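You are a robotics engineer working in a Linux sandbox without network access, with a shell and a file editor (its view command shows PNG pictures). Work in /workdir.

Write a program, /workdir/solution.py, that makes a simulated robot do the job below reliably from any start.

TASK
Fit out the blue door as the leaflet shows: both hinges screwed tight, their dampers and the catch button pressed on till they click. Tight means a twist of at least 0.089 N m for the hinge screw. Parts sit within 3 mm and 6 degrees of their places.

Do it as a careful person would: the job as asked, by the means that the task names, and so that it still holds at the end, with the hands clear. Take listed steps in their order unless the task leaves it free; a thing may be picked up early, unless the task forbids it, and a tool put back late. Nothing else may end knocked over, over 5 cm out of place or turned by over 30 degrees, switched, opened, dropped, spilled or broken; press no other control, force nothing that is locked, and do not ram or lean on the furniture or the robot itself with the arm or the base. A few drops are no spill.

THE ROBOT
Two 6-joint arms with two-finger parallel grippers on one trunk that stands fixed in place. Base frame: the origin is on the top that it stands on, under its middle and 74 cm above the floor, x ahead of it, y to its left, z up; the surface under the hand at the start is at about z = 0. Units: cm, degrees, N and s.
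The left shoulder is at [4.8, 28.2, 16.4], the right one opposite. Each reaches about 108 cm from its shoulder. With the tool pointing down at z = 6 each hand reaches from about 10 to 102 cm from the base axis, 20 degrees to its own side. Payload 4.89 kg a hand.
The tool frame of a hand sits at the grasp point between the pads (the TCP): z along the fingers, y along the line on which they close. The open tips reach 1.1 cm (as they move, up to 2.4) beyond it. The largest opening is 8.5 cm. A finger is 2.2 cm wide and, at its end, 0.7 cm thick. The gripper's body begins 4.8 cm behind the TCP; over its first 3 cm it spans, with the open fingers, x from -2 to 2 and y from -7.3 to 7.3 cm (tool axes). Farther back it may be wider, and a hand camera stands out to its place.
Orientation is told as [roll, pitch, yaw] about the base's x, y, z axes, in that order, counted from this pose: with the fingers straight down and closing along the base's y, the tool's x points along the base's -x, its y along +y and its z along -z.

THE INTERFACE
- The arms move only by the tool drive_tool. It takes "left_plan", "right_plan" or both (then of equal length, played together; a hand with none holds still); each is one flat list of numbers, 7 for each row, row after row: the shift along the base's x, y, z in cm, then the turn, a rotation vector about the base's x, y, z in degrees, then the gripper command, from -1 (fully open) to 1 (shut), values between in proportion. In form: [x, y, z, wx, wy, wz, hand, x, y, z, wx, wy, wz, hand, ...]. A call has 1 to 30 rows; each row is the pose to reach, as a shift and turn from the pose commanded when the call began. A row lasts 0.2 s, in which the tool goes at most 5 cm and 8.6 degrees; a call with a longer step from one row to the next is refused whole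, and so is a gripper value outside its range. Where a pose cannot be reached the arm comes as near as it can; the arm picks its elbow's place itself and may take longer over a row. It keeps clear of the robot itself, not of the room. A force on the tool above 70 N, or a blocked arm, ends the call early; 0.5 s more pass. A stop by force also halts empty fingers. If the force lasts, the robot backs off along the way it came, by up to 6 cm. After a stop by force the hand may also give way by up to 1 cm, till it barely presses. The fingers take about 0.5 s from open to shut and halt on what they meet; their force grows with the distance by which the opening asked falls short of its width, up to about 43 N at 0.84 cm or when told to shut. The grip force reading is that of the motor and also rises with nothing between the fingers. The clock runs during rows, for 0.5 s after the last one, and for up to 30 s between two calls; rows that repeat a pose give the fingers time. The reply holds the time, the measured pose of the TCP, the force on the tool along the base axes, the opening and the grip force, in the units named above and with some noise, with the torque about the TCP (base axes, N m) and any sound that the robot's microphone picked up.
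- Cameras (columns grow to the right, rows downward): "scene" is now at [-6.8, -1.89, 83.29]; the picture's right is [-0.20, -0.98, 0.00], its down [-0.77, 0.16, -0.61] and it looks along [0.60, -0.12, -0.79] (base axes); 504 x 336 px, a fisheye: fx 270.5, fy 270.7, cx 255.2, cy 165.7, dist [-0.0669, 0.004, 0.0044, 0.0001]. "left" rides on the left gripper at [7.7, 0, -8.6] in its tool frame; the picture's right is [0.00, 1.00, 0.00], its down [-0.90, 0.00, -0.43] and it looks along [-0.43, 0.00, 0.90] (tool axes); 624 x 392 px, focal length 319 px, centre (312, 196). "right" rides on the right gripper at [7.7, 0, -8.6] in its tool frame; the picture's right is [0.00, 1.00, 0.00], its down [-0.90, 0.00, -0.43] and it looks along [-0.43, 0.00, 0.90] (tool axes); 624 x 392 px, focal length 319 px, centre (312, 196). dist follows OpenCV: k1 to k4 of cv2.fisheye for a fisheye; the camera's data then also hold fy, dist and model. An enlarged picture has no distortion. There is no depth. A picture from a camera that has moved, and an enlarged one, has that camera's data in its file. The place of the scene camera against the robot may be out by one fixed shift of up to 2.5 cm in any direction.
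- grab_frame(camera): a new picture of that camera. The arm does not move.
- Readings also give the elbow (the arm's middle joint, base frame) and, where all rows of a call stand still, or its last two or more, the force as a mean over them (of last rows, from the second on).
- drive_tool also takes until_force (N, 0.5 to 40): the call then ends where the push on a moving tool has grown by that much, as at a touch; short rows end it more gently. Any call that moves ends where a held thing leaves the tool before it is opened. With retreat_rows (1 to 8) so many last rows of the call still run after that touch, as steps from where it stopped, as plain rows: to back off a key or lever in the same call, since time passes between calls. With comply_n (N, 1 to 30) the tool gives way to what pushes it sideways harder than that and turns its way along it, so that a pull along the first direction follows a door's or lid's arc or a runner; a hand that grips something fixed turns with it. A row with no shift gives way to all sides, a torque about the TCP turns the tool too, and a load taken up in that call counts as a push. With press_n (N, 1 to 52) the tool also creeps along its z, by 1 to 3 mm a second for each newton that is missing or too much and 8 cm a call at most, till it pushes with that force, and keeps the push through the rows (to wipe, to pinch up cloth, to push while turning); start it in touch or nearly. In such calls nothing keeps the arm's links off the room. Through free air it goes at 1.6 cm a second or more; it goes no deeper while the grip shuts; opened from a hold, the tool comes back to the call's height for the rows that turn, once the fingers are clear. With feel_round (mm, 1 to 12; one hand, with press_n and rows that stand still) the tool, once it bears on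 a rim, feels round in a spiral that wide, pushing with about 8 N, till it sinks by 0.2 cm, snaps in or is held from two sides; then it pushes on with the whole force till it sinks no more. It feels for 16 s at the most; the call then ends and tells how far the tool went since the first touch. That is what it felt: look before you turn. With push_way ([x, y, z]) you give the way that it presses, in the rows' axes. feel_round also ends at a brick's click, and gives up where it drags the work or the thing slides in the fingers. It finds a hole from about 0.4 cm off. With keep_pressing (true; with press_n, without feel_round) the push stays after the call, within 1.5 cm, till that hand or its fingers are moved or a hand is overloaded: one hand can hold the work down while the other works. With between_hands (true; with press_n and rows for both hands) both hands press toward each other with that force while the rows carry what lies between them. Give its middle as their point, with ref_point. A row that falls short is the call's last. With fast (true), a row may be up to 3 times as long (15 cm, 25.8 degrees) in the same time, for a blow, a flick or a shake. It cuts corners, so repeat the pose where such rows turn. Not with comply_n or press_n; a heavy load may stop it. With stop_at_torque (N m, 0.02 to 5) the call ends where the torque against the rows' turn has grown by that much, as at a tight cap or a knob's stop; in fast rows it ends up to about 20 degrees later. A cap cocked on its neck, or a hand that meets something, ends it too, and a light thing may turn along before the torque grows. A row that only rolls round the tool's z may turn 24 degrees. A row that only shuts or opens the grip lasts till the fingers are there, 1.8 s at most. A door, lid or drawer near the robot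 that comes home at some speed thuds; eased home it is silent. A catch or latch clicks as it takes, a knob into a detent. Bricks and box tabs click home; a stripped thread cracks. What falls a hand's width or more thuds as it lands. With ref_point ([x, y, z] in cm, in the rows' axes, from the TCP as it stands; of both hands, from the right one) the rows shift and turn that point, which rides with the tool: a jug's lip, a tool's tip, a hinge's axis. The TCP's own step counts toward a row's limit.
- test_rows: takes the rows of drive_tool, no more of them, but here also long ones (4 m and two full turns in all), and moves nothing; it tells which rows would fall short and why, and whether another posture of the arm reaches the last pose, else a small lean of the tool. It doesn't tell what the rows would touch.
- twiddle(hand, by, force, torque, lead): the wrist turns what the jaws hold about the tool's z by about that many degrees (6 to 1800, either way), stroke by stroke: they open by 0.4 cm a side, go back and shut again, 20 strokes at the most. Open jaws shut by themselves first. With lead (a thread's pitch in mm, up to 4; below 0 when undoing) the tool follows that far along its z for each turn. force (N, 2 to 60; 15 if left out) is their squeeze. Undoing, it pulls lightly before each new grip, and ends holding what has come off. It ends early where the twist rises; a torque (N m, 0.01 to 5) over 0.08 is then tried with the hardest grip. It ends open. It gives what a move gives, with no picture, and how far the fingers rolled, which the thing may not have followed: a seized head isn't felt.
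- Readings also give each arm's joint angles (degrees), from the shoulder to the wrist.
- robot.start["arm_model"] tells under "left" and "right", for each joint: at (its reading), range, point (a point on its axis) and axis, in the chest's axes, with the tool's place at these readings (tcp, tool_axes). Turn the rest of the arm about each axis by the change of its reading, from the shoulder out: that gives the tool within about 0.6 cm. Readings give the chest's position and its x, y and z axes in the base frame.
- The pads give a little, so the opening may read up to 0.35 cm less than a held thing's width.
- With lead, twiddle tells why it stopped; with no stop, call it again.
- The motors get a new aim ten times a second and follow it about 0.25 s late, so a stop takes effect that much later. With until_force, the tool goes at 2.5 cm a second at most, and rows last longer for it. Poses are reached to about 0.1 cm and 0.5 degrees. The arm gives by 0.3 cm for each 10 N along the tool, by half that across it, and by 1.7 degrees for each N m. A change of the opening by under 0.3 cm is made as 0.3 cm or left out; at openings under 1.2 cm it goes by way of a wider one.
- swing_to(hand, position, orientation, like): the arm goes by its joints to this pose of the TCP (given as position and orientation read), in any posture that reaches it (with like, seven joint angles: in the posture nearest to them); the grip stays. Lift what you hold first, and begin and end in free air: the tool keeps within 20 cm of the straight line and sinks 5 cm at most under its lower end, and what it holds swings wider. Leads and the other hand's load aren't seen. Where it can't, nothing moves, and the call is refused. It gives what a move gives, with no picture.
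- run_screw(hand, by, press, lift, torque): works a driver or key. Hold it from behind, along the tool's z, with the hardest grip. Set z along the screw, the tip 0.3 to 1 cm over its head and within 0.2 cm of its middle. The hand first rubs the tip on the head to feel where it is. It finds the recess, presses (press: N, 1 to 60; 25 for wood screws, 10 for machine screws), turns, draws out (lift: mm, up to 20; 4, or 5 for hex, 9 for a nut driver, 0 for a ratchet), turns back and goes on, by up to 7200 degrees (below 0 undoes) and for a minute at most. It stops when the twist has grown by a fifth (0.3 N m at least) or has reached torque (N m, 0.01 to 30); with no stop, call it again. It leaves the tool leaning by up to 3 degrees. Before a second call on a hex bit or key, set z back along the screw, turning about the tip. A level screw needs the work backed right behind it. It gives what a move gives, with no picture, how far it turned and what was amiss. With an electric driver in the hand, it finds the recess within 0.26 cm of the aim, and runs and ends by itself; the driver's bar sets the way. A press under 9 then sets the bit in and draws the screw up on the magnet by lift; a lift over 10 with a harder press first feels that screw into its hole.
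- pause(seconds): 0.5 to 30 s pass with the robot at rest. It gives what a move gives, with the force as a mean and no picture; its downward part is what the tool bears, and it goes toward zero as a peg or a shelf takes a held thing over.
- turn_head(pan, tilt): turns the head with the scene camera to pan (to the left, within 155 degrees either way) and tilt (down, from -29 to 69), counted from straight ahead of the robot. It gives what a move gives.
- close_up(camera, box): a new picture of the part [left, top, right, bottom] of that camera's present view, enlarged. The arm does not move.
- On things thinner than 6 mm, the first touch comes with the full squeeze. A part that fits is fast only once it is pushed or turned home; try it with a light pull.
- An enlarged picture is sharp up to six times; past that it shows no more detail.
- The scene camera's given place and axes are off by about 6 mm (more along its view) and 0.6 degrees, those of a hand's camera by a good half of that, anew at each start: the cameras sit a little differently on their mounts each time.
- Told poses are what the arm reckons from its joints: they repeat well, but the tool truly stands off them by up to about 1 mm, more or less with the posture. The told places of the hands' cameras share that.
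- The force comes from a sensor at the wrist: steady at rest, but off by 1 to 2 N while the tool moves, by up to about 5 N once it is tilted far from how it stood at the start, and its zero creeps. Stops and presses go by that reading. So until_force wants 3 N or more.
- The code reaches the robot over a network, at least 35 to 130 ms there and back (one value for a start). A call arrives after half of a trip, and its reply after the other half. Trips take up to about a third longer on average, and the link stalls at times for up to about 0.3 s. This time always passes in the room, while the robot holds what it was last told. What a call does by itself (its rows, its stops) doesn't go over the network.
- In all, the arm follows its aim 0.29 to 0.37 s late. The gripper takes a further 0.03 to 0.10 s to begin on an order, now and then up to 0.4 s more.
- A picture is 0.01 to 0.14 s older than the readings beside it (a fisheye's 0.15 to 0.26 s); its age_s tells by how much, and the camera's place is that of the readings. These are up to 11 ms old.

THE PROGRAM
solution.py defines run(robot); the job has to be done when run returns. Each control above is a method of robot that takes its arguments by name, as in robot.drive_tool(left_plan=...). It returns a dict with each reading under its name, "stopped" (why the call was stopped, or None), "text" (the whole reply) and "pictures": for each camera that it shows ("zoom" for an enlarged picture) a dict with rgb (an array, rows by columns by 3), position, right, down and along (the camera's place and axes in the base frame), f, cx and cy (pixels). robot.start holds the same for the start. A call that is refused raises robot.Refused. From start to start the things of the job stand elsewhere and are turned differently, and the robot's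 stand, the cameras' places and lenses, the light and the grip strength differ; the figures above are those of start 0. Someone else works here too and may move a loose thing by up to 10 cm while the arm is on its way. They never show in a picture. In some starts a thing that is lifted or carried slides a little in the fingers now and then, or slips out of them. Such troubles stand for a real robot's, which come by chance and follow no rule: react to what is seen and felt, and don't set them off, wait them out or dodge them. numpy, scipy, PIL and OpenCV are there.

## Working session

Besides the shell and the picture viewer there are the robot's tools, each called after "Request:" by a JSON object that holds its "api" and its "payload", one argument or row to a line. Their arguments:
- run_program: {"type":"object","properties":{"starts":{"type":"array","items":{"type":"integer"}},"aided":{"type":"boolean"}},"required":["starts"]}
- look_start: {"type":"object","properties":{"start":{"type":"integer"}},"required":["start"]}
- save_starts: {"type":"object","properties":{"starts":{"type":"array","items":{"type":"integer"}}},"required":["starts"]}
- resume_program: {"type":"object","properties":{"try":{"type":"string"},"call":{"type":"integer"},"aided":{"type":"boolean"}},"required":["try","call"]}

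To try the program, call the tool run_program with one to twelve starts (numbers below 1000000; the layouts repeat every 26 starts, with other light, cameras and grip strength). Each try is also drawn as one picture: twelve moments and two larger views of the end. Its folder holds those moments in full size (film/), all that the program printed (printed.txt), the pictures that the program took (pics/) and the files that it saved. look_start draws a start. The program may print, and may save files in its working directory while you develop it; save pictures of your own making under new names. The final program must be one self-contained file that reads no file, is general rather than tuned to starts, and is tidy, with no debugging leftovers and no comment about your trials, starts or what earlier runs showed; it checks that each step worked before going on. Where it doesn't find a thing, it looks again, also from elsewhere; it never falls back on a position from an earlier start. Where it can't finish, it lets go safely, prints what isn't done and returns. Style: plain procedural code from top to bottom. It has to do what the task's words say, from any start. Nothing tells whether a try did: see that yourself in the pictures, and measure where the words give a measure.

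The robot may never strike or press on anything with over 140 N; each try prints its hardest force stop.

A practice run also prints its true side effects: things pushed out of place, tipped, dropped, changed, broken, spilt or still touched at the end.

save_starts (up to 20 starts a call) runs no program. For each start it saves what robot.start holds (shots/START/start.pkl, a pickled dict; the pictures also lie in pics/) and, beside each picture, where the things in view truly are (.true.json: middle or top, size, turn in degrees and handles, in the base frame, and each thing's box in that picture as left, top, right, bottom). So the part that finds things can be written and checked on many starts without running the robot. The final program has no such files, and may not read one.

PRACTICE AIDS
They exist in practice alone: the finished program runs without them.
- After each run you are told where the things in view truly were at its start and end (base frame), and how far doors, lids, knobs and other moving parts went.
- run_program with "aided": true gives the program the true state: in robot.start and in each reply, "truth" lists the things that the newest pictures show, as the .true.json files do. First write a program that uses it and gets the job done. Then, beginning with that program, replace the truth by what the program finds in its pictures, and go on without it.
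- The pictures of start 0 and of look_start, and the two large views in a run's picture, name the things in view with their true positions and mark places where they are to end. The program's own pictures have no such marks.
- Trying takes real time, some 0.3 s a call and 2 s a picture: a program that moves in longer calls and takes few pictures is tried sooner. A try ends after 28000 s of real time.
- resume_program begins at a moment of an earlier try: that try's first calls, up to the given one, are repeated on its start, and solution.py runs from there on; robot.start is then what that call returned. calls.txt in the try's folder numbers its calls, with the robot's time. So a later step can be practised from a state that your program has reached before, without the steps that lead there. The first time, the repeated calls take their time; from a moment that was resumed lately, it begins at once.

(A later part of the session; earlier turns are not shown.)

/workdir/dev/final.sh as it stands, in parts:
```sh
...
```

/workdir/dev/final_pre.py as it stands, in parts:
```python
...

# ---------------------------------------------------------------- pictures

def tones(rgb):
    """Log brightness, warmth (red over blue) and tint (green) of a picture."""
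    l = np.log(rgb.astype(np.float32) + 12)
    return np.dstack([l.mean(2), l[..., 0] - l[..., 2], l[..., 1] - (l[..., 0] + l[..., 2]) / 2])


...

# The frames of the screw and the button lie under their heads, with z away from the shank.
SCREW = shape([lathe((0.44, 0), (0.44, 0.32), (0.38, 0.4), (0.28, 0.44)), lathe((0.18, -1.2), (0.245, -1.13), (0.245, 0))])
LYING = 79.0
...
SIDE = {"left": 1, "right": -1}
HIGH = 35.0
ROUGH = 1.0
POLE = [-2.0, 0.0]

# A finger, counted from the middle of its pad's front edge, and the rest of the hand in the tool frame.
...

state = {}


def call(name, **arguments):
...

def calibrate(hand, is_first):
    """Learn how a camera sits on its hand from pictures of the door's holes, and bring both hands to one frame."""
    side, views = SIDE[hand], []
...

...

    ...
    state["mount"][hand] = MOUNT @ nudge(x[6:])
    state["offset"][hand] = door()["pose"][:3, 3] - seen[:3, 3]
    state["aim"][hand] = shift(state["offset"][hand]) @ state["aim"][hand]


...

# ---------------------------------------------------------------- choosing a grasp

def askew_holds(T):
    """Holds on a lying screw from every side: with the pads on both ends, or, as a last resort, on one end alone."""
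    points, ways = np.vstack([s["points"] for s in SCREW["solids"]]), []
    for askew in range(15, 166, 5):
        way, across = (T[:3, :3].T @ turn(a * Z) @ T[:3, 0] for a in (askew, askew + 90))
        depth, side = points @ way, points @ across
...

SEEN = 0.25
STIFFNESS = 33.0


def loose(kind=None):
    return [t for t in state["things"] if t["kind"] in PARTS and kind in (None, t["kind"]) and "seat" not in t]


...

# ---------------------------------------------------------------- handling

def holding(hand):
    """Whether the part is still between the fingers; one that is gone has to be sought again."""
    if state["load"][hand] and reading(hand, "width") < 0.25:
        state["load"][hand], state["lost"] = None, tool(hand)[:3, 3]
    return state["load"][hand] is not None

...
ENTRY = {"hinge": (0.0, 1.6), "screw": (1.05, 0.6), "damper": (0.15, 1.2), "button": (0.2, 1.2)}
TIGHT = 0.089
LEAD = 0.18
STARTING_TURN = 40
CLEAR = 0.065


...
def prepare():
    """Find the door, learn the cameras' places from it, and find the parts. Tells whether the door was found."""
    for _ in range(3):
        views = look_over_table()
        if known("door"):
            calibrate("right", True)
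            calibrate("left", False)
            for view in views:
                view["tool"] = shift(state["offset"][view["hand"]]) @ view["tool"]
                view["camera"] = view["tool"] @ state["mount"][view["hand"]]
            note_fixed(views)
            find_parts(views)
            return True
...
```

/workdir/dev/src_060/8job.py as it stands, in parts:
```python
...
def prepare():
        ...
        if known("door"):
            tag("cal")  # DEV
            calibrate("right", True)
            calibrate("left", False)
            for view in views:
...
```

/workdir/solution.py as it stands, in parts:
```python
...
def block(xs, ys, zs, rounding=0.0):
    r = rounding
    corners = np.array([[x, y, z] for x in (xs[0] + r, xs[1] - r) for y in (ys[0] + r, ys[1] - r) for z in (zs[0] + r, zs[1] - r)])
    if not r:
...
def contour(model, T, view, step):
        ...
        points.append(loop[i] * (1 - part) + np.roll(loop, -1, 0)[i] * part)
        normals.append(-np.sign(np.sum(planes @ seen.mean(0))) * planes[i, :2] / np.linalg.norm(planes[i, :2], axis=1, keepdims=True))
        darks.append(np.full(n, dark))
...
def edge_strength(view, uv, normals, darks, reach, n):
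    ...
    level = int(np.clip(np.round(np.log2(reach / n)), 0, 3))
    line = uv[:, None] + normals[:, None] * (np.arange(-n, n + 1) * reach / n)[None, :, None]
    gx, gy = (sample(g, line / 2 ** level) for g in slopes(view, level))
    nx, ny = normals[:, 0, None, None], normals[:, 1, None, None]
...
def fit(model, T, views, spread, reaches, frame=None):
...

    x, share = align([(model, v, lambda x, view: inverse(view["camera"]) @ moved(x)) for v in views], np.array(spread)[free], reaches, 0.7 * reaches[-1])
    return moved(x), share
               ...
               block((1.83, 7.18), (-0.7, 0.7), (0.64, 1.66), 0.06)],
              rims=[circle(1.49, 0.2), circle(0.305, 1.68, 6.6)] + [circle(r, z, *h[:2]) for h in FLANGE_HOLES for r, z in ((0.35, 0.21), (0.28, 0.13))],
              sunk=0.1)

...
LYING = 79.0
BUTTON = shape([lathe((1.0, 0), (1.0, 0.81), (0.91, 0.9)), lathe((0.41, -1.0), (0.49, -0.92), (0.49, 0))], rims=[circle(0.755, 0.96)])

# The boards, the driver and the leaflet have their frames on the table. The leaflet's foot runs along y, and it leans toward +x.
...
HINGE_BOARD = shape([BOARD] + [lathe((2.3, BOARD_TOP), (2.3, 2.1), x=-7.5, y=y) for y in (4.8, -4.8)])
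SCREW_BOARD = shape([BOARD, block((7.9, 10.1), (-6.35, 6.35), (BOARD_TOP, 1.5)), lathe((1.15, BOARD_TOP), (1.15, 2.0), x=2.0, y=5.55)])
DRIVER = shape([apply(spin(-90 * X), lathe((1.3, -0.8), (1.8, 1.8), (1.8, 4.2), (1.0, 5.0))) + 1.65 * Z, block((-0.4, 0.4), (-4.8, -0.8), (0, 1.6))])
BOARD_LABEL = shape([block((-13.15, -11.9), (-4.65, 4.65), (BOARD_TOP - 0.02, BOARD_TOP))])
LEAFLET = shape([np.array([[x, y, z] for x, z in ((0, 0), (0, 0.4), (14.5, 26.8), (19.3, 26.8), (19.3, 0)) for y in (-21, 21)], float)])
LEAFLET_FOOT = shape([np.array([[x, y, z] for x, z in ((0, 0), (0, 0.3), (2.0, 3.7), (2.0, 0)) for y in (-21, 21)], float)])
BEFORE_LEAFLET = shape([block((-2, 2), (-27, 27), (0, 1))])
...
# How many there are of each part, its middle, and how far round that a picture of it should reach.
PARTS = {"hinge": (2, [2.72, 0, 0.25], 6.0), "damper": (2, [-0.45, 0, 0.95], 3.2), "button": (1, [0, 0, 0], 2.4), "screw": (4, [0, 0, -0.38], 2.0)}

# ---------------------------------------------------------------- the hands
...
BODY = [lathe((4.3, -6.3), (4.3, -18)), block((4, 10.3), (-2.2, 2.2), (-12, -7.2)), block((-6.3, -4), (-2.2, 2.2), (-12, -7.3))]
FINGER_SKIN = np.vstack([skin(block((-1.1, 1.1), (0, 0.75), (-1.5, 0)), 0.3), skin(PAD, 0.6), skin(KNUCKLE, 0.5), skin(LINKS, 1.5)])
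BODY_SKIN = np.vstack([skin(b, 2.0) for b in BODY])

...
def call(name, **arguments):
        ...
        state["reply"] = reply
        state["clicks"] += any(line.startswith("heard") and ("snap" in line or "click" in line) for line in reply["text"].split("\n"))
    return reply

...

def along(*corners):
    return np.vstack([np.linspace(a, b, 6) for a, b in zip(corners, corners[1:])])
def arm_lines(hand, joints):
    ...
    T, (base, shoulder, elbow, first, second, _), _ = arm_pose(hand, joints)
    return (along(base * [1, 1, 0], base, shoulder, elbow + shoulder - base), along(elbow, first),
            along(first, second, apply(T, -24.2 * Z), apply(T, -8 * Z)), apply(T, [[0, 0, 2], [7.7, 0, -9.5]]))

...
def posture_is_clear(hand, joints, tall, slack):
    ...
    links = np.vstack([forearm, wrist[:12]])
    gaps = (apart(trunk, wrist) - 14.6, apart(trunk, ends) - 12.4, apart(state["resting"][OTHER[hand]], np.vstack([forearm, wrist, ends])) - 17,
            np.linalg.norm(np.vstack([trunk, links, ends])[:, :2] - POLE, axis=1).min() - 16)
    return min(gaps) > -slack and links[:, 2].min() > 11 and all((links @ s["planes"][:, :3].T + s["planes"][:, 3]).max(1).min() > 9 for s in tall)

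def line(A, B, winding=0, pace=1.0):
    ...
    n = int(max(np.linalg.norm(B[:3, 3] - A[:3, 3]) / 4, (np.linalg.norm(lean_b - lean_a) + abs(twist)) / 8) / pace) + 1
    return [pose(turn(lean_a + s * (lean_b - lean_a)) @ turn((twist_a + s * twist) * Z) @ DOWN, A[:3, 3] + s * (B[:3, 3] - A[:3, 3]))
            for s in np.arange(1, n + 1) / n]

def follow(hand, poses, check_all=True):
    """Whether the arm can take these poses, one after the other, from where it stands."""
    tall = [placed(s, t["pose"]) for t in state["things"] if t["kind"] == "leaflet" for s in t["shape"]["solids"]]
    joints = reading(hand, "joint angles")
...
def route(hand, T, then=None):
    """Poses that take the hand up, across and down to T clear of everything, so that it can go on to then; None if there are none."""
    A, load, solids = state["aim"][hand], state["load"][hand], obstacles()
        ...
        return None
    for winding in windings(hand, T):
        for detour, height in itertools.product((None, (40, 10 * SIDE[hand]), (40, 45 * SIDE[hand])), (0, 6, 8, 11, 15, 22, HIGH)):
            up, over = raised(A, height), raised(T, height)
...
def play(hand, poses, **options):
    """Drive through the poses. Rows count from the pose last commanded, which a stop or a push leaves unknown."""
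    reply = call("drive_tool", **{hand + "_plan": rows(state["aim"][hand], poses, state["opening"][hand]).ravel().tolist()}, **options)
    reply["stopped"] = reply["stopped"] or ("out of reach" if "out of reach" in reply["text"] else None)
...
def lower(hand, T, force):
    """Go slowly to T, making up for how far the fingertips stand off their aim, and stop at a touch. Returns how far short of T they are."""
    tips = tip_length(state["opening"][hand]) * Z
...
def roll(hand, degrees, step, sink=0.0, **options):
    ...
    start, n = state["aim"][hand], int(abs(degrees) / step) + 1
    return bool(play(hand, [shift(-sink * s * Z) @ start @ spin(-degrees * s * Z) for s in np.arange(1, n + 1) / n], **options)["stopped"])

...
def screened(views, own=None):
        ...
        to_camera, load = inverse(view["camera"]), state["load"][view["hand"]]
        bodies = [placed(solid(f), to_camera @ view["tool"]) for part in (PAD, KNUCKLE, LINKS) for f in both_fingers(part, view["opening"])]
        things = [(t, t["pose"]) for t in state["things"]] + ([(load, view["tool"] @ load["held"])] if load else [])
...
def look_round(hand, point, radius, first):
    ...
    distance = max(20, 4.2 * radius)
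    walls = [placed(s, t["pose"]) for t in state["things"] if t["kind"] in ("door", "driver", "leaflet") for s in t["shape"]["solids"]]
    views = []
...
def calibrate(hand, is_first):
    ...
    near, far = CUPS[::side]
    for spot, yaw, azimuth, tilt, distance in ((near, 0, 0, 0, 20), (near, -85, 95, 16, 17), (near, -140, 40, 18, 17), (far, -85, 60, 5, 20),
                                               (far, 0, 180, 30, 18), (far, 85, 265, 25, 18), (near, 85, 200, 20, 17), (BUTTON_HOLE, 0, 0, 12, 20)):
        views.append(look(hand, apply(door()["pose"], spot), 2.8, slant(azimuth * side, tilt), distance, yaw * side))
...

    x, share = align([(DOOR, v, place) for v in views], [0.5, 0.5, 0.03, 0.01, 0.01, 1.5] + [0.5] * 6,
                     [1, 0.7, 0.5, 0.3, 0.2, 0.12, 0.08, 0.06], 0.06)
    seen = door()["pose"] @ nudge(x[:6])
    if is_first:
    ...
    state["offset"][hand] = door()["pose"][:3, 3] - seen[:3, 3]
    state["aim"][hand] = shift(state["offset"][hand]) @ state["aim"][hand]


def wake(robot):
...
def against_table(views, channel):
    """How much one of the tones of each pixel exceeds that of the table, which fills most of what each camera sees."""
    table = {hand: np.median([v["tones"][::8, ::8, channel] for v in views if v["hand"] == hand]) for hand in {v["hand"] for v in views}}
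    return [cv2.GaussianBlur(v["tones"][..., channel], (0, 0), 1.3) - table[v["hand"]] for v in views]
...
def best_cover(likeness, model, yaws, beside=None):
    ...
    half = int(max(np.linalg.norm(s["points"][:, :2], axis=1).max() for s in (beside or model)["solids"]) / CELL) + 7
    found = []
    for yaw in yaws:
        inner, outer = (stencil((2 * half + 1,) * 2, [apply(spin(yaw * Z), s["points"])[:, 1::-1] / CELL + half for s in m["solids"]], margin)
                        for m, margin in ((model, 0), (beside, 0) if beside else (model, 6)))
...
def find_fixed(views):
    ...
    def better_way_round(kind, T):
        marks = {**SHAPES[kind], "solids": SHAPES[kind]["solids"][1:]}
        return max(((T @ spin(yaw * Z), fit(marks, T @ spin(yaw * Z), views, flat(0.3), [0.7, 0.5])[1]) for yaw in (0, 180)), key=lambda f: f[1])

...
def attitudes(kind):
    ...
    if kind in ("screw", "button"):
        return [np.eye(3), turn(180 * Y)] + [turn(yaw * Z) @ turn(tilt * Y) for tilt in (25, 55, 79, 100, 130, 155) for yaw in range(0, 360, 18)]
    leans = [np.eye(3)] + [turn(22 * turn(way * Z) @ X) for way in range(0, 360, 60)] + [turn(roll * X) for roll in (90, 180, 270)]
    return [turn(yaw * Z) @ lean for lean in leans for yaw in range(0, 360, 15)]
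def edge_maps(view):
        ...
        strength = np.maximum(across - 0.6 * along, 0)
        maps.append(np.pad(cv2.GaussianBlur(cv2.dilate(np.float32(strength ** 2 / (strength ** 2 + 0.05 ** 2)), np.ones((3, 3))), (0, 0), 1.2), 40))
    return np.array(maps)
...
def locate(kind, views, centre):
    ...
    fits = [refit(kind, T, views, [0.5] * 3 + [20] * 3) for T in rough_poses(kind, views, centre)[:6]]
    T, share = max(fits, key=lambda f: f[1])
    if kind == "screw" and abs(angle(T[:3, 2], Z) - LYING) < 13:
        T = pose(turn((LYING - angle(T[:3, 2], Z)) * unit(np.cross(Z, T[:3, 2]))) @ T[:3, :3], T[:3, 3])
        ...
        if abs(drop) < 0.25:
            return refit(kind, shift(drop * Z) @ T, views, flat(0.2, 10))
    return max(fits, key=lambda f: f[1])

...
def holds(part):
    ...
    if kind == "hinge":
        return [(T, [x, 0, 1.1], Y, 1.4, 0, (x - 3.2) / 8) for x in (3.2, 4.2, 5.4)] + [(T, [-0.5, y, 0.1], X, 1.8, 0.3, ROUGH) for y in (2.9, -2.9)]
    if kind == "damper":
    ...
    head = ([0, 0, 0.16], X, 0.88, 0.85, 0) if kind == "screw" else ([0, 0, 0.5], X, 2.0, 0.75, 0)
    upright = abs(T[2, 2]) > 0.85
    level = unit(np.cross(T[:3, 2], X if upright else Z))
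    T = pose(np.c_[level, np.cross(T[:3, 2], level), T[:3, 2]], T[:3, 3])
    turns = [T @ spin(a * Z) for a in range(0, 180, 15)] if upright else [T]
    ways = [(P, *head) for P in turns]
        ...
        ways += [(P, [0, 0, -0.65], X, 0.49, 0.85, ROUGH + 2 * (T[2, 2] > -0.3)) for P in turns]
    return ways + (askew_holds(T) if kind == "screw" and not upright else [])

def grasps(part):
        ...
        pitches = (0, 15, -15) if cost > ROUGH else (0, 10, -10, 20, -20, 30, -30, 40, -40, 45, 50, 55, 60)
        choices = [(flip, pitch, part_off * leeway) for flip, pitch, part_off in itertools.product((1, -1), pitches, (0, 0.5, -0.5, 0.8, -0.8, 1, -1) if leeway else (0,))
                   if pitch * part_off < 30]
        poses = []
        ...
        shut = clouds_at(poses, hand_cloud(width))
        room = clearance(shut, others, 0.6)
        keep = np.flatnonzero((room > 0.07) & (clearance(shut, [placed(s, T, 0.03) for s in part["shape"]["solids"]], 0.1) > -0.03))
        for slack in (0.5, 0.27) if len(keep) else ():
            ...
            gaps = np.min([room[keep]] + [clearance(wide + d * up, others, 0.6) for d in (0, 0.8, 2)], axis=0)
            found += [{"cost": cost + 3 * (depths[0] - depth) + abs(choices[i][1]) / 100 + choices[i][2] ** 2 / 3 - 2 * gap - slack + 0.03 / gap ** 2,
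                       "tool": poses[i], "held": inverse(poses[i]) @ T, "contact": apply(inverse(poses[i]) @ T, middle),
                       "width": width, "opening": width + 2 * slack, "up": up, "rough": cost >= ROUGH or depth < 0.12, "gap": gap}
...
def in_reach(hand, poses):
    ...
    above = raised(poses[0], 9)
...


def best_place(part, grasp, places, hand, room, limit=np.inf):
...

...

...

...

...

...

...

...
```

```bash
cd /workdir && cat > /tmp/tidy.py <<'EOF'
import glob
files = {f: open(f).read() for f in sorted(glob.glob('/workdir/src/[0-8]*.py'))}
def rep(a, b):
    hits = [f for f, s in files.items() if a in s]
    assert len(hits) == 1 and files[hits[0]].count(a) == 1, (a, hits)
    files[hits[0]] = files[hits[0]].replace(a, b)

rep('''    corners = np.array([[x, y, z] for x in (xs[0] + r, xs[1] - r) for y in (ys[0] + r, ys[1] - r) for z in (zs[0] + r, zs[1] - r)])''',
    '''    corners = np.array(list(itertools.product(*[(low + r, high - r) for low, high in (xs, ys, zs)])))''')
rep('''        normals.append(-np.sign(np.sum(planes @ seen.mean(0))) * planes[i, :2] / np.linalg.norm(planes[i, :2], axis=1, keepdims=True))''',
    '''        outward = -np.sign(np.sum(planes @ seen.mean(0)))
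        normals.append(outward * planes[i, :2] / np.linalg.norm(planes[i, :2], axis=1, keepdims=True))''')
rep('''    x, share = align([(model, v, lambda x, view: inverse(view["camera"]) @ moved(x)) for v in views], np.array(spread)[free], reaches, 0.7 * reaches[-1])''',
    '''    sights = [(model, v, lambda x, view: inverse(view["camera"]) @ moved(x)) for v in views]
    x, share = align(sights, np.array(spread)[free], reaches, 0.7 * reaches[-1])''')
rep('''    line = uv[:, None] + normals[:, None] * (np.arange(-n, n + 1) * reach / n)[None, :, None]
    gx, gy = (sample(g, line / 2 ** level) for g in slopes(view, level))''',
    '''    lines = uv[:, None] + normals[:, None] * (np.arange(-n, n + 1) * reach / n)[None, :, None]
    gx, gy = (sample(g, lines / 2 ** level) for g in slopes(view, level))''')
rep('''def along(*corners):''', '''def string_of(*corners):''')
rep('''    return (along(base * [1, 1, 0], base, shoulder, elbow + shoulder - base), along(elbow, first),
            along(first, second,''', '''    return (string_of(base * [1, 1, 0], base, shoulder, elbow + shoulder - base), string_of(elbow, first),
            string_of(first, second,''')
rep('''circle(0.305, 1.68, 6.6)] + [circle(r, z''', '''circle(0.305, 1.68, 6.6)]
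              + [circle(r, z''')
rep('''(0.49, -0.92), (0.49, 0))], rims=''', '''(0.49, -0.92), (0.49, 0))],
               rims=''')
rep('''(BOARD_TOP, 1.5)), lathe((1.15''', '''(BOARD_TOP, 1.5)),
                     lathe((1.15''')
rep('''+ 1.65 * Z, block((-0.4''', '''+ 1.65 * Z,
                block((-0.4''')
rep('''(19.3, 26.8), (19.3, 0)) for y in (-21, 21)]''', '''(19.3, 26.8), (19.3, 0))
                           for y in (-21, 21)]''')
rep('''0.95], 3.2), "button"''', '''0.95], 3.2),
         "button"''')
rep('''(-1.5, 0)), 0.3), skin(PAD''', '''(-1.5, 0)), 0.3),
                         skin(PAD''')
rep('''        state["clicks"] += any(line.startswith("heard") and ("snap" in line or "click" in line) for line in reply["text"].split("\\n"))''',
    '''        sounds = [text for text in reply["text"].split("\\n") if text.startswith("heard")]
        state["clicks"] += any("snap" in sound or "click" in sound for sound in sounds)''')
rep('''apart(trunk, ends) - 12.4, apart(state''', '''apart(trunk, ends) - 12.4,
            apart(state''')
rep('''    return min(gaps) > -slack and links[:, 2].min() > 11 and all((links @ s["planes"][:, :3].T + s["planes"][:, 3]).max(1).min() > 9 for s in tall)''',
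    '''    off_tall = all((links @ s["planes"][:, :3].T + s["planes"][:, 3]).max(1).min() > 9 for s in tall)
    return min(gaps) > -slack and links[:, 2].min() > 11 and off_tall''')
rep('''* Z) @ DOWN, A[:3, 3] + s * (B[:3, 3] - A[:3, 3]))
            for s in''', '''* Z) @ DOWN,
                 A[:3, 3] + s * (B[:3, 3] - A[:3, 3])) for s in''')
rep('''"""Poses that take the hand up, across and down to T clear of everything, so that it can go on to then; None if there are none."""''',
    '''"""Poses that take the hand up, across and down to T, clear of everything; None if there are none.

    From T the arm must be able to go on to the pose then.
    """''')
rep('''    for winding in windings(hand, T):
        for detour, height in itertools.product((None, (40, 10 * SIDE[hand]), (40, 45 * SIDE[hand])), (0, 6, 8, 11, 15, 22, HIGH)):''',
    '''    detours = (None, (40, 10 * SIDE[hand]), (40, 45 * SIDE[hand]))
    for winding in windings(hand, T):
        for detour, height in itertools.product(detours, (0, 6, 8, 11, 15, 22, HIGH)):''')
rep('''    reply = call("drive_tool", **{hand + "_plan": rows(state["aim"][hand], poses, state["opening"][hand]).ravel().tolist()}, **options)''',
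    '''    plan = rows(state["aim"][hand], poses, state["opening"][hand])
    reply = call("drive_tool", **{hand + "_plan": plan.ravel().tolist()}, **options)''')
rep('''def plan(part, goals):''', '''def plan_grasp(part, goals):''')
rep('''        grasp = plan(part, entries(kind, place))''', '''        grasp = plan_grasp(part, entries(kind, place))''')
rep('''"""Go slowly to T, making up for how far the fingertips stand off their aim, and stop at a touch. Returns how far short of T they are."""''',
    '''"""Go slowly to T and stop at a touch. Returns how far short of T the fingertips are.

    The way makes up for how far they stand off their aim at the outset.
    """''')
rep('''    return bool(play(hand, [shift(-sink * s * Z) @ start @ spin(-degrees * s * Z) for s in np.arange(1, n + 1) / n], **options)["stopped"])''',
    '''    poses = [shift(-sink * s * Z) @ start @ spin(-degrees * s * Z) for s in np.arange(1, n + 1) / n]
    return bool(play(hand, poses, **options)["stopped"])''')
rep('''        bodies = [placed(solid(f), to_camera @ view["tool"]) for part in (PAD, KNUCKLE, LINKS) for f in both_fingers(part, view["opening"])]''',
    '''        fingers = [points for piece in (PAD, KNUCKLE, LINKS) for points in both_fingers(piece, view["opening"])]
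        bodies = [placed(solid(points), to_camera @ view["tool"]) for points in fingers]''')
rep('''    walls = [placed(s, t["pose"]) for t in state["things"] if t["kind"] in ("door", "driver", "leaflet") for s in t["shape"]["solids"]]''',
    '''    walls = [placed(s, t["pose"]) for t in known("door") + known("driver") + known("leaflet") for s in t["shape"]["solids"]]''')
rep('''    tall = [placed(s, t["pose"]) for t in state["things"] if t["kind"] == "leaflet" for s in t["shape"]["solids"]]''',
    '''    tall = [placed(s, t["pose"]) for t in known("leaflet") for s in t["shape"]["solids"]]''')
rep('''    for spot, yaw, azimuth, tilt, distance in ((near, 0, 0, 0, 20), (near, -85, 95, 16, 17), (near, -140, 40, 18, 17), (far, -85, 60, 5, 20),
                                               (far, 0, 180, 30, 18), (far, 85, 265, 25, 18), (near, 85, 200, 20, 17), (BUTTON_HOLE, 0, 0, 12, 20)):''',
    '''    stations = ((near, 0, 0, 0, 20), (near, -85, 95, 16, 17), (near, -140, 40, 18, 17), (far, -85, 60, 5, 20),
                (far, 0, 180, 30, 18), (far, 85, 265, 25, 18), (near, 85, 200, 20, 17), (BUTTON_HOLE, 0, 0, 12, 20))
    for spot, yaw, azimuth, tilt, distance in stations:''')
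rep('''    x, share = align([(DOOR, v, place) for v in views], [0.5, 0.5, 0.03, 0.01, 0.01, 1.5] + [0.5] * 6,
                     [1, 0.7, 0.5, 0.3, 0.2, 0.12, 0.08, 0.06], 0.06)
    note("cal", hand, len(views), x, share)  # DEV''',
    '''    spread = [0.5, 0.5, 0.03, 0.01, 0.01, 1.5] + [0.5] * 6
    x, share = align([(DOOR, v, place) for v in views], spread, [1, 0.7, 0.5, 0.3, 0.2, 0.12, 0.08, 0.06], 0.06)
    note("cal", hand, len(views), x, share)  # DEV
    if share < SEEN:
        return False''')
rep('''    state["aim"][hand] = shift(state["offset"][hand]) @ state["aim"][hand]
''', '''    state["aim"][hand] = shift(state["offset"][hand]) @ state["aim"][hand]
    return True
''')
rep('''    table = {hand: np.median([v["tones"][::8, ::8, channel] for v in views if v["hand"] == hand]) for hand in {v["hand"] for v in views}}''',
    '''    hands = {v["hand"] for v in views}
    table = {hand: np.median([v["tones"][::8, ::8, channel] for v in views if v["hand"] == hand]) for hand in hands}''')
rep('''    found = []
    for yaw in yaws:
        inner, outer = (stencil((2 * half + 1,) * 2, [apply(spin(yaw * Z), s["points"])[:, 1::-1] / CELL + half for s in m["solids"]], margin)''',
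    '''    size, found = (2 * half + 1,) * 2, []
    for yaw in yaws:
        inner, outer = (stencil(size, [apply(spin(yaw * Z), s["points"])[:, 1::-1] / CELL + half for s in m["solids"]], margin)''')
rep('''        return max(((T @ spin(yaw * Z), fit(marks, T @ spin(yaw * Z), views, flat(0.3), [0.7, 0.5])[1]) for yaw in (0, 180)), key=lambda f: f[1])''',
    '''        return max(((P, fit(marks, P, views, flat(0.3), [0.7, 0.5])[1]) for P in (T, T @ spin(180 * Z))), key=lambda f: f[1])''')
rep('''        return [np.eye(3), turn(180 * Y)] + [turn(yaw * Z) @ turn(tilt * Y) for tilt in (25, 55, 79, 100, 130, 155) for yaw in range(0, 360, 18)]
    leans = [np.eye(3)] + [turn(22 * turn(way * Z) @ X) for way in range(0, 360, 60)] + [turn(roll * X) for roll in (90, 180, 270)]''',
    '''        tilted = [turn(yaw * Z) @ turn(tilt * Y) for tilt in (25, 55, LYING, 100, 130, 155) for yaw in range(0, 360, 18)]
        return [np.eye(3), turn(180 * Y)] + tilted
    leans = [np.eye(3)] + [turn(22 * turn(way * Z) @ X) for way in range(0, 360, 60)] + [turn(a * X) for a in (90, 180, 270)]''')
rep('''        maps.append(np.pad(cv2.GaussianBlur(cv2.dilate(np.float32(strength ** 2 / (strength ** 2 + 0.05 ** 2)), np.ones((3, 3))), (0, 0), 1.2), 40))''',
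    '''        edges = cv2.dilate(np.float32(strength ** 2 / (strength ** 2 + 0.05 ** 2)), np.ones((3, 3)))
        maps.append(np.pad(cv2.GaussianBlur(edges, (0, 0), 1.2), 40))''')
rep('''    T, share = max(fits, key=lambda f: f[1])
    if kind == "screw" and abs(angle''', '''    best = max(fits, key=lambda f: f[1])
    T = best[0]
    if kind == "screw" and abs(angle''')
rep('''            return refit(kind, shift(drop * Z) @ T, views, flat(0.2, 10))
    return max(fits, key=lambda f: f[1])''', '''            return refit(kind, shift(drop * Z) @ T, views, flat(0.2, 10))
    return best''')
rep('''        return [(T, [x, 0, 1.1], Y, 1.4, 0, (x - 3.2) / 8) for x in (3.2, 4.2, 5.4)] + [(T, [-0.5, y, 0.1], X, 1.8, 0.3, ROUGH) for y in (2.9, -2.9)]''',
    '''        by_arm = [(T, [x, 0, 1.1], Y, 1.4, 0, (x - 3.2) / 8) for x in (3.2, 4.2, 5.4)]
        return by_arm + [(T, [-0.5, y, 0.1], X, 1.8, 0.3, ROUGH) for y in (2.9, -2.9)]''')
rep('''    upright = abs(T[2, 2]) > 0.85
    level = unit(np.cross(T[:3, 2], X if upright else Z))''', '''    standing = abs(T[2, 2]) > 0.85
    level = unit(np.cross(T[:3, 2], X if standing else Z))''')
rep('''for a in range(0, 180, 15)] if upright else [T]''', '''for a in range(0, 180, 15)] if standing else [T]''')
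rep('''if kind == "screw" and not upright else [])''', '''if kind == "screw" and not standing else [])''')
rep('''        choices = [(flip, pitch, part_off * leeway) for flip, pitch, part_off in itertools.product((1, -1), pitches, (0, 0.5, -0.5, 0.8, -0.8, 1, -1) if leeway else (0,))
                   if pitch * part_off < 30]''',
    '''        offs = (0, 0.5, -0.5, 0.8, -0.8, 1, -1) if leeway else (0,)
        choices = [(flip, pitch, off * leeway) for flip in (1, -1) for pitch in pitches for off in offs if pitch * off < 30]''')
rep('''        room = clearance(shut, others, 0.6)
        keep = np.flatnonzero((room > 0.07) & (clearance(shut, [placed(s, T, 0.03) for s in part["shape"]["solids"]], 0.1) > -0.03))''',
    '''        room, own = clearance(shut, others, 0.6), [placed(s, T, 0.03) for s in part["shape"]["solids"]]
        keep = np.flatnonzero((room > 0.07) & (clearance(shut, own, 0.1) > -0.03))''')
rep('''choices[i][2] ** 2 / 3 - 2 * gap''', '''choices[i][2] ** 2 / 3
                       - 2 * gap''')
rep('''for T in poses) for winding in windings(hand, above))''', '''for T in poses)
               for winding in windings(hand, above))''')
rep('''    cloud = apply(back, hand_cloud(grasp["width"] + 0.7))
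    gaps = clearance(clouds_at(np.concatenate([poses for _, poses in ends]), cloud), obstacles(part), 0.6).reshape(len(ends), -1).min(1)''',
    '''    clouds = clouds_at(np.concatenate([poses for _, poses in ends]), apply(back, hand_cloud(grasp["width"] + 0.7)))
    gaps = clearance(clouds, obstacles(part), 0.6).reshape(len(ends), -1).min(1)''')
rep('''    return next(((cost, poses) for cost, poses in ranked[:12] if cost < limit and in_reach(hand, [P @ back for P in poses])), None)''',
    '''    for cost, poses in ranked[:12]:
        if cost < limit and in_reach(hand, [P @ back for P in poses]):
            return cost, poses
    return None''')
rep('''    return max((apply(door()["pose"], [-4.5, y * SIDE[hand], 0]) for y in (6, -6, 10)), key=lambda p: min([np.linalg.norm(p - q) for q in others] + [7]))''',
    '''    spots = [apply(door()["pose"], [-4.5, y * SIDE[hand], 0]) for y in (6, -6, 10)]
    return max(spots, key=lambda p: min([np.linalg.norm(p - q) for q in others] + [7]))''')
rep('''105: 4}, "damper": {0: 0''', '''105: 4},
             "damper": {0: 0''')
rep('''for tilt, cost in tilts.items()] + [(holds(part)[0][0][:3, :3], 8)]
''', '''for tilt, cost in tilts.items()]
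    ways.append((holds(part)[0][0][:3, :3], 8))
''')
rep('''@ moved(x, i)) for i, t in enumerate(things)''', '''@ moved(x, i))
              for i, t in enumerate(things)''')
rep('''    """Follow the door, first in a wide picture, which tells how it is turned and whether it has slid far, and then in the close ones."""
    T, share = fit(DOOR, door()["pose"], screened([snap(hand, point, 20)], door()), flat(0.5, 1), [1.2, 0.8, 0.5, 0.35, 0.25], shift(point))''',
    '''    """Follow the door in close pictures, after a wide one has told how it is turned and whether it has slid far."""
    wide = screened([snap(hand, point, 20)], door())
    T, share = fit(DOOR, door()["pose"], wide, flat(0.5, 1), [1.2, 0.8, 0.5, 0.35, 0.25], shift(point))''')
rep('''    T, share = fit(HINGE, hinge["pose"], screened(views, hinge), flat(0.08, 1.5), [0.3, 0.2, 0.12, 0.08, 0.06], hinge["pose"] @ shift(DAMPER_SEAT))''',
    '''    seat = hinge["pose"] @ shift(DAMPER_SEAT)
    T, share = fit(HINGE, hinge["pose"], screened(views, hinge), flat(0.08, 1.5), [0.3, 0.2, 0.12, 0.08, 0.06], seat)''')
rep('''def next_part(kind):
    """The loose part of this kind that is easiest to take, freshly looked at; None if none is found.

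    One that lies on the door comes first, since it may be in the way.
    """''', '''def difficulty(part):
    """How hard a part is to take. One that lies on the door counts as easy, since it may be in the way."""
    return min([g["cost"] for g in grasps(part)] + [99]) + 3 * part.get("setbacks", 0) - 8 * over_door(part["pose"][:2, 3])


def next_part(kind):
    """The loose part of this kind that is easiest to take, freshly looked at; None if none is found."""''')
rep('''            part = min(loose(kind), key=lambda p: min([g["cost"] for g in grasps(p)] + [99]) + 3 * p.get("setbacks", 0) - 8 * over_door(p["pose"][:2, 3]))''',
    '''            part = min(loose(kind), key=difficulty)''')
rep('''        if width > 0.25 and (grasp["rough"] or abs(width - grasp["width"]) < 0.25) and not (part.get("was set") and resists(hand, free)):''',
    '''        gripped = width > 0.25 and (grasp["rough"] or abs(width - grasp["width"]) < 0.25)
        if gripped and not (part.get("was set") and resists(hand, free)):''')
rep('''    play(hand, [shift(-0.17 * Z) @ axis @ spin(-a * Z) @ inverse(axis) @ state["aim"][hand] for a in np.clip(np.arange(-14, STARTING_TURN + 21, 7), 0, STARTING_TURN)])''',
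    '''    turns = np.clip(np.arange(-14, STARTING_TURN + 21, 7), 0, STARTING_TURN)
    play(hand, [shift(-0.17 * Z) @ axis @ spin(-a * Z) @ inverse(axis) @ state["aim"][hand] for a in turns])''')
rep('''"""Look at a part on its seat, near one of these heights and turns. Returns its pose against the seat; None if it isn't there."""''',
    '''"""The pose of a part against its seat, sought near these heights and turns; None if it isn't there."""''')
rep('''        T, share = max((refit(kind, S @ nudge([0, 0, z, 0, 0, a]), views, [0.1, 0.1, 0.15, 2, 2, 2]) for z in heights for a in yaws), key=lambda f: f[1])''',
    '''        fits = [refit(kind, S @ nudge([0, 0, z, 0, 0, a]), views, [0.1, 0.1, 0.15, 2, 2, 2]) for z in heights for a in yaws]
        T, share = max(fits, key=lambda f: f[1])''')
rep('''"""Feel for the flange with the fingers on either side of a screw's head. Returns the point where they touch; None if they don't get there."""''',
    '''"""Feel for the flange with a finger on either side of a screw's head. Returns the point of touch, or None."""''')
rep('''"""Spin a screw in between the fingertips, in long strokes that pass over the hinge's knuckle, till its head is nearly down."""''',
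    '''"""Spin a screw in with the fingertips till its head is nearly down, in long strokes that pass over the knuckle."""''')
rep('''"""Bring the tool to T at just the right height. The arm doesn't follow a tiny step, so each further try starts from higher up."""''',
    '''"""Bring the tool to T at just the right height. The arm doesn't follow a tiny step, so it comes down anew each time."""''')
rep('''"""Turn a screw in short strokes till the fingers slide round its head, and test the twist that it then stands. Tells whether it is tight.''',
    '''"""Turn a screw in short strokes till the fingers slide round its head, and test the twist. Tells whether it is tight.''')
rep('''        arc = [door()["pose"] @ shift(cup) @ spin(a * Z) @ pose(facing(0), [4.2, 0, 0.8 + tip_length(1.4)]) for a in np.linspace(yaw, 0, 12)]''',
    '''        on_arm = pose(facing(0), [4.2, 0, 0.8 + tip_length(1.4)])
        arc = [door()["pose"] @ shift(cup) @ spin(a * Z) @ on_arm for a in np.linspace(yaw, 0, 12)]''')
for f, s in files.items(): open(f, 'w').write(s)
EOF
python3 /tmp/tidy.py && dev/final.sh && awk 'length>130' solution.py; grep -h "^cal " runs/05[48]_*/log.txt runs/060_*/log.txt | awk '{print $NF}' | sort -n | sed -n '1,3p;$p'; grep -h "^cal " runs/060_*/log.txt | head -4
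```

```text
final built
0.3201730724564885
0.4253244559643266
0.4640599349795157
0.6060830207119795
cal right 9 [ 0.328  0.007  0.041  0.001 -0.01  -0.12  -0.141  0.174  0.367 -0.054 -0.067  0.008] 0.47708412479031287
cal left 9 [-0.001 -0.067 -0.054  0.005 -0.007 -0.09   0.007  0.087  0.648  0.337 -0.247  0.173] 0.5915738537610389
cal right 9 [-0.217 -0.198  0.033 -0.013 -0.012 -0.08  -0.031 -0.111 -0.216  0.085 -0.196 -0.288] 0.5243612024376093
cal left 9 [-0.019  0.015  0.018  0.003 -0.008 -0.005  0.035  0.071 -0.504  0.061 -0.097 -0.312] 0.47322417116254306
```

```bash
cd /workdir && cat > /tmp/tidy2.py <<'EOF'
exec(open('/tmp/tidy.py').read().split("\nrep(")[0])
rep('''def calibrate(hand, is_first):
    """Learn how a camera sits on its hand from pictures of the door's holes, and bring both hands to one frame."""''',
'''def calibrate(hand, is_first, earlier):
    """Learn how a camera sits on its hand from pictures of the door's holes. Tells whether they show the door.

    The first hand sets the frame and the second is brought into it. The earlier views are put right.
    """''')
rep('''    state["offset"][hand] = door()["pose"][:3, 3] - seen[:3, 3]
    state["aim"][hand] = shift(state["offset"][hand]) @ state["aim"][hand]
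''', '''    correction = door()["pose"][:3, 3] - seen[:3, 3]
    state["offset"][hand] = state["offset"][hand] + correction
    state["aim"][hand] = shift(correction) @ state["aim"][hand]
    for view in (v for v in earlier if v["hand"] == hand):
        view["tool"] = shift(correction) @ view["tool"]
        view["camera"] = view["tool"] @ state["mount"][hand]
''')
rep('''and find the parts. Tells whether the door was found."""''', '''and find the parts. Tells whether the work can begin."""''')
rep('''        if known("door"):
            tag("cal")  # DEV
            calibrate("right", True)
            calibrate("left", False)
            for view in views:
                view["tool"] = shift(state["offset"][view["hand"]]) @ view["tool"]
                view["camera"] = view["tool"] @ state["mount"][view["hand"]]
''', '''        tag("cal")  # DEV
        if known("door") and calibrate("right", True, views) and calibrate("left", False, views):
''')
rep('''
SEEN = 0.25
STIFFNESS = 33.0


def loose''', '''
def loose''')
rep('''# ---------------------------------------------------------------- pictures

''', '''# ---------------------------------------------------------------- pictures

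# A thing counts as seen when this share of its outline lies on an edge.
SEEN = 0.25


''')
rep('''# ---------------------------------------------------------------- handling

''', '''# ---------------------------------------------------------------- handling

# How stiff the arm is along the tool, in N per cm.
STIFFNESS = 33.0


''')
rep('''HIGH = 35.0
ROUGH = 1.0
POLE = [-2.0, 0.0]
''', '''# The height above everything on the table, and the place of the pole that carries the head.
HIGH = 35.0
POLE = [-2.0, 0.0]
''')
rep('''# ---------------------------------------------------------------- choosing a grasp

''', '''# ---------------------------------------------------------------- choosing a grasp

# A hold that costs this much or more is only good for laying a part down in a better way.
ROUGH = 1.0


''')
rep('''TIGHT = 0.089
LEAD = 0.18
STARTING_TURN = 40
CLEAR = 0.065
''', '''# The twist of a tight screw in N m, its lead, the turn that starts it, and how far the fingertips keep above the flange.
TIGHT = 0.089
LEAD = 0.18
STARTING_TURN = 40
CLEAR = 0.065
''')
rep('''# The frames of the screw and the button lie under their heads, with z away from the shank.
''', '''# The frames of the screw and the button lie under their heads, with z away from the shank. A lying screw's z is tilted by LYING.
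''')
rep('''
state = {}
''', '''
# What is known of the robot and of the things on the table; wake sets it up.
state = {}
''')
for f, s in files.items(): open(f, 'w').write(s)
EOF
python3 /tmp/tidy2.py && dev/final.sh && awk 'length>130' solution.py; sed -i 's/=plan(/=plan_grasp(/' dev/t_route.py; diff <(python3 -c "import ast;print(ast.unparse(ast.parse(open('dev/final_pre.py').read())))") <(python3 -c "import ast;print(ast.unparse(ast.parse(open('solution.py').read())))") | grep -c '^[<>]'; python3 - <<'EOF'
import numpy as np, builtins, ast
a={};b={}
exec(open('/workdir/dev/final_pre.py').read(),a); exec(open('/workdir/solution.py').read(),b)
def same(x,y):
    if isinstance(x,dict): return x.keys()==y.keys() and all(same(x[k],y[k]) for k in x)
    if isinstance(x,(list,tuple)): return len(x)==len(y) and all(same(p,q) for p,q in zip(x,y))
    return np.array_equal(x,y)
print('constants differing:',[k for k in a if k.isupper() and not same(a[k],b[k])])
print([same(a['attitudes'](k),b['attitudes'](k)) for k in a['PARTS']])
t=ast.parse(open('/workdir/solution.py').read())
for f in t.body:
    if isinstance(f,ast.FunctionDef):
        st={n.id for n in ast.walk(f) if isinstance(n,ast.Name) and isinstance(n.ctx,ast.Store)}|{n.arg for n in ast.walk(f) if isinstance(n,ast.arg)}|{n.name for n in ast.walk(f) if isinstance(n,(ast.FunctionDef,ast.ExceptHandler))}
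        ld={n.id for n in ast.walk(f) if isinstance(n,ast.Name) and isinstance(n.ctx,ast.Load)}
        if ld-st-set(b)-set(dir(builtins)): print(f.name,'undefined',ld-st-set(b)-set(dir(builtins)))
        if (st-{f.name})&set(b): print(f.name,'shadows',(st-{f.name})&set(b))
EOF
sed -n '/^def prepare/,$p' solution.py
```

```text
final built
187
constants differing: []
[True, True, True, True]
def prepare():
    """Find the door, learn the cameras' places from it, and find the parts. Tells whether the work can begin."""
    for _ in range(3):
        views = look_over_table()
        if known("door") and calibrate("right", True, views) and calibrate("left", False, views):
            note_fixed(views)
            find_parts(views)
            return True
    return False


def do_step(kind, place):
    """Fit a part, or tighten a screw, at a place on the door. Tells whether that worked."""
    return screw_home(place) if kind == "tightening" else install(kind, place)


def run(robot):
    steps = list(STEPS)
    wake(robot)
    if prepare():
        while steps and do_step(*steps[0]):
            steps.pop(0)
    for hand in SIDE:
        park(hand)
    print("Not done: " + ", ".join(kind for kind, _ in steps) if steps else "The door is fitted out.")
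```

```bash
cd /workdir && cp solution.py dev/sol_061_final.py && sed -n '1,3p;700,703p' runs/060_start221/calls.txt | cut -c1-220
```

```text
1 1.8 s drive_tool
2 3.7 s drive_tool
3 3.8 s test_rows
700 1105.4 s drive_tool
701 1105.5 s close_up
702 1105.5 s close_up
703 1107.7 s drive_tool
```

Request:
{"api": "run_program", "payload": {
  "starts": [305]
}}

```text
start 305: the program ran to its end; ended at 2146 s after 1366 calls; force stops 0; side effects: none; picture: runs/061_start305/film.png
truly, at the start (base frame, cm): top-box door middle [31.0, 0.0, 0.9], turned -90.0 degrees; concealed hinge middle [30.8, 40.4, 1.2], turned -143.0 degrees; concealed hinge middle [23.1, 23.2, 2.4], turned -15.0 degrees; hinge screw middle [57.2, -25.1, 0.4], turned 17.0 degrees; soft-close damper middle [50.4, 14.1, 1.0], turned 163.0 degrees; soft-close damper middle [32.6, 26.3, 1.9], turned -178.0 degrees; hinge leaflet middle [58.8, 40.8, 13.3], turned -90.0 degrees; hinge parts board middle [31.0, 29.5, 1.1], turned -90.0 degrees; screw parts board middle [31.0, -29.5, 1.0], turned -90.0 degrees; stubby screwdriver middle [25.0, -31.0, 2.6], turned -90.0 degrees
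truly, at the end (base frame, cm): top-box door middle [31.2, -0.1, 0.9], turned -90.0 degrees; concealed hinge middle [43.6, 8.5, 2.1], turned -90.0 degrees; concealed hinge middle [43.8, -8.5, 2.1], turned -90.0 degrees; hinge screw middle [40.5, -5.9, 1.6], turned 152.0 degrees; hinge screw middle [40.5, -11.1, 1.6], turned -14.0 degrees; hinge screw middle [40.4, 5.9, 1.6], turned -53.0 degrees; soft-close damper middle [44.9, 8.5, 3.7], turned -89.0 degrees; soft-close damper middle [45.1, -8.5, 3.7], turned -90.0 degrees; catch button middle [22.0, -0.1, 1.8], turned -103.0 degrees; hinge leaflet middle [58.8, 40.8, 13.3], turned -90.0 degrees; stubby screwdriver middle [25.0, -31.0, 2.6], turned -90.0 degrees; screw parts board middle [31.0, -29.5, 1.0], turned -90.0 degrees; hinge parts board middle [31.0, 29.5, 1.1], turned -90.0 degrees
The door is fitted out.
```

```bash
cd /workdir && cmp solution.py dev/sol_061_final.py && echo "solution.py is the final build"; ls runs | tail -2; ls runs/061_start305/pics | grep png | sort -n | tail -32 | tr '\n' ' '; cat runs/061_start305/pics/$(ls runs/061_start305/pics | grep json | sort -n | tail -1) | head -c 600
```

```text
solution.py is the final build
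060_start224
061_start305
1318_zoom.png 1322_zoom.png 1333_zoom.png 1336_zoom.png 1339_zoom.png 1342_zoom.png 1345_zoom.png 1348_zoom.png 1353_zoom.png 1356_zoom.png 1359_zoom.png 1362_zoom.png 1365_zoom.png 1368_zoom.png 1371_zoom.png 1374_zoom.png 1377_zoom.png 1380_zoom.png 1383_zoom.png 1386_zoom.png 1390_zoom.png 1398_zoom.png 1399_zoom.png 1400_zoom.png 1408_zoom.png 1411_zoom.png 1414_zoom.png 1415_zoom.png 1427_zoom.png 1430_zoom.png 1433_zoom.png 1434_zoom.png {"position": [26.38, -7.78, 19.51], "right": [-0.7101, 0.7041, -0.0028], "down": [0.6541, 0.6611, 0.3675], "along": [0.2605, 0.2592, -0.93], "f": 319.4, "cx": 312.0, "cy": 196.0, "age_s": 0.044}
```

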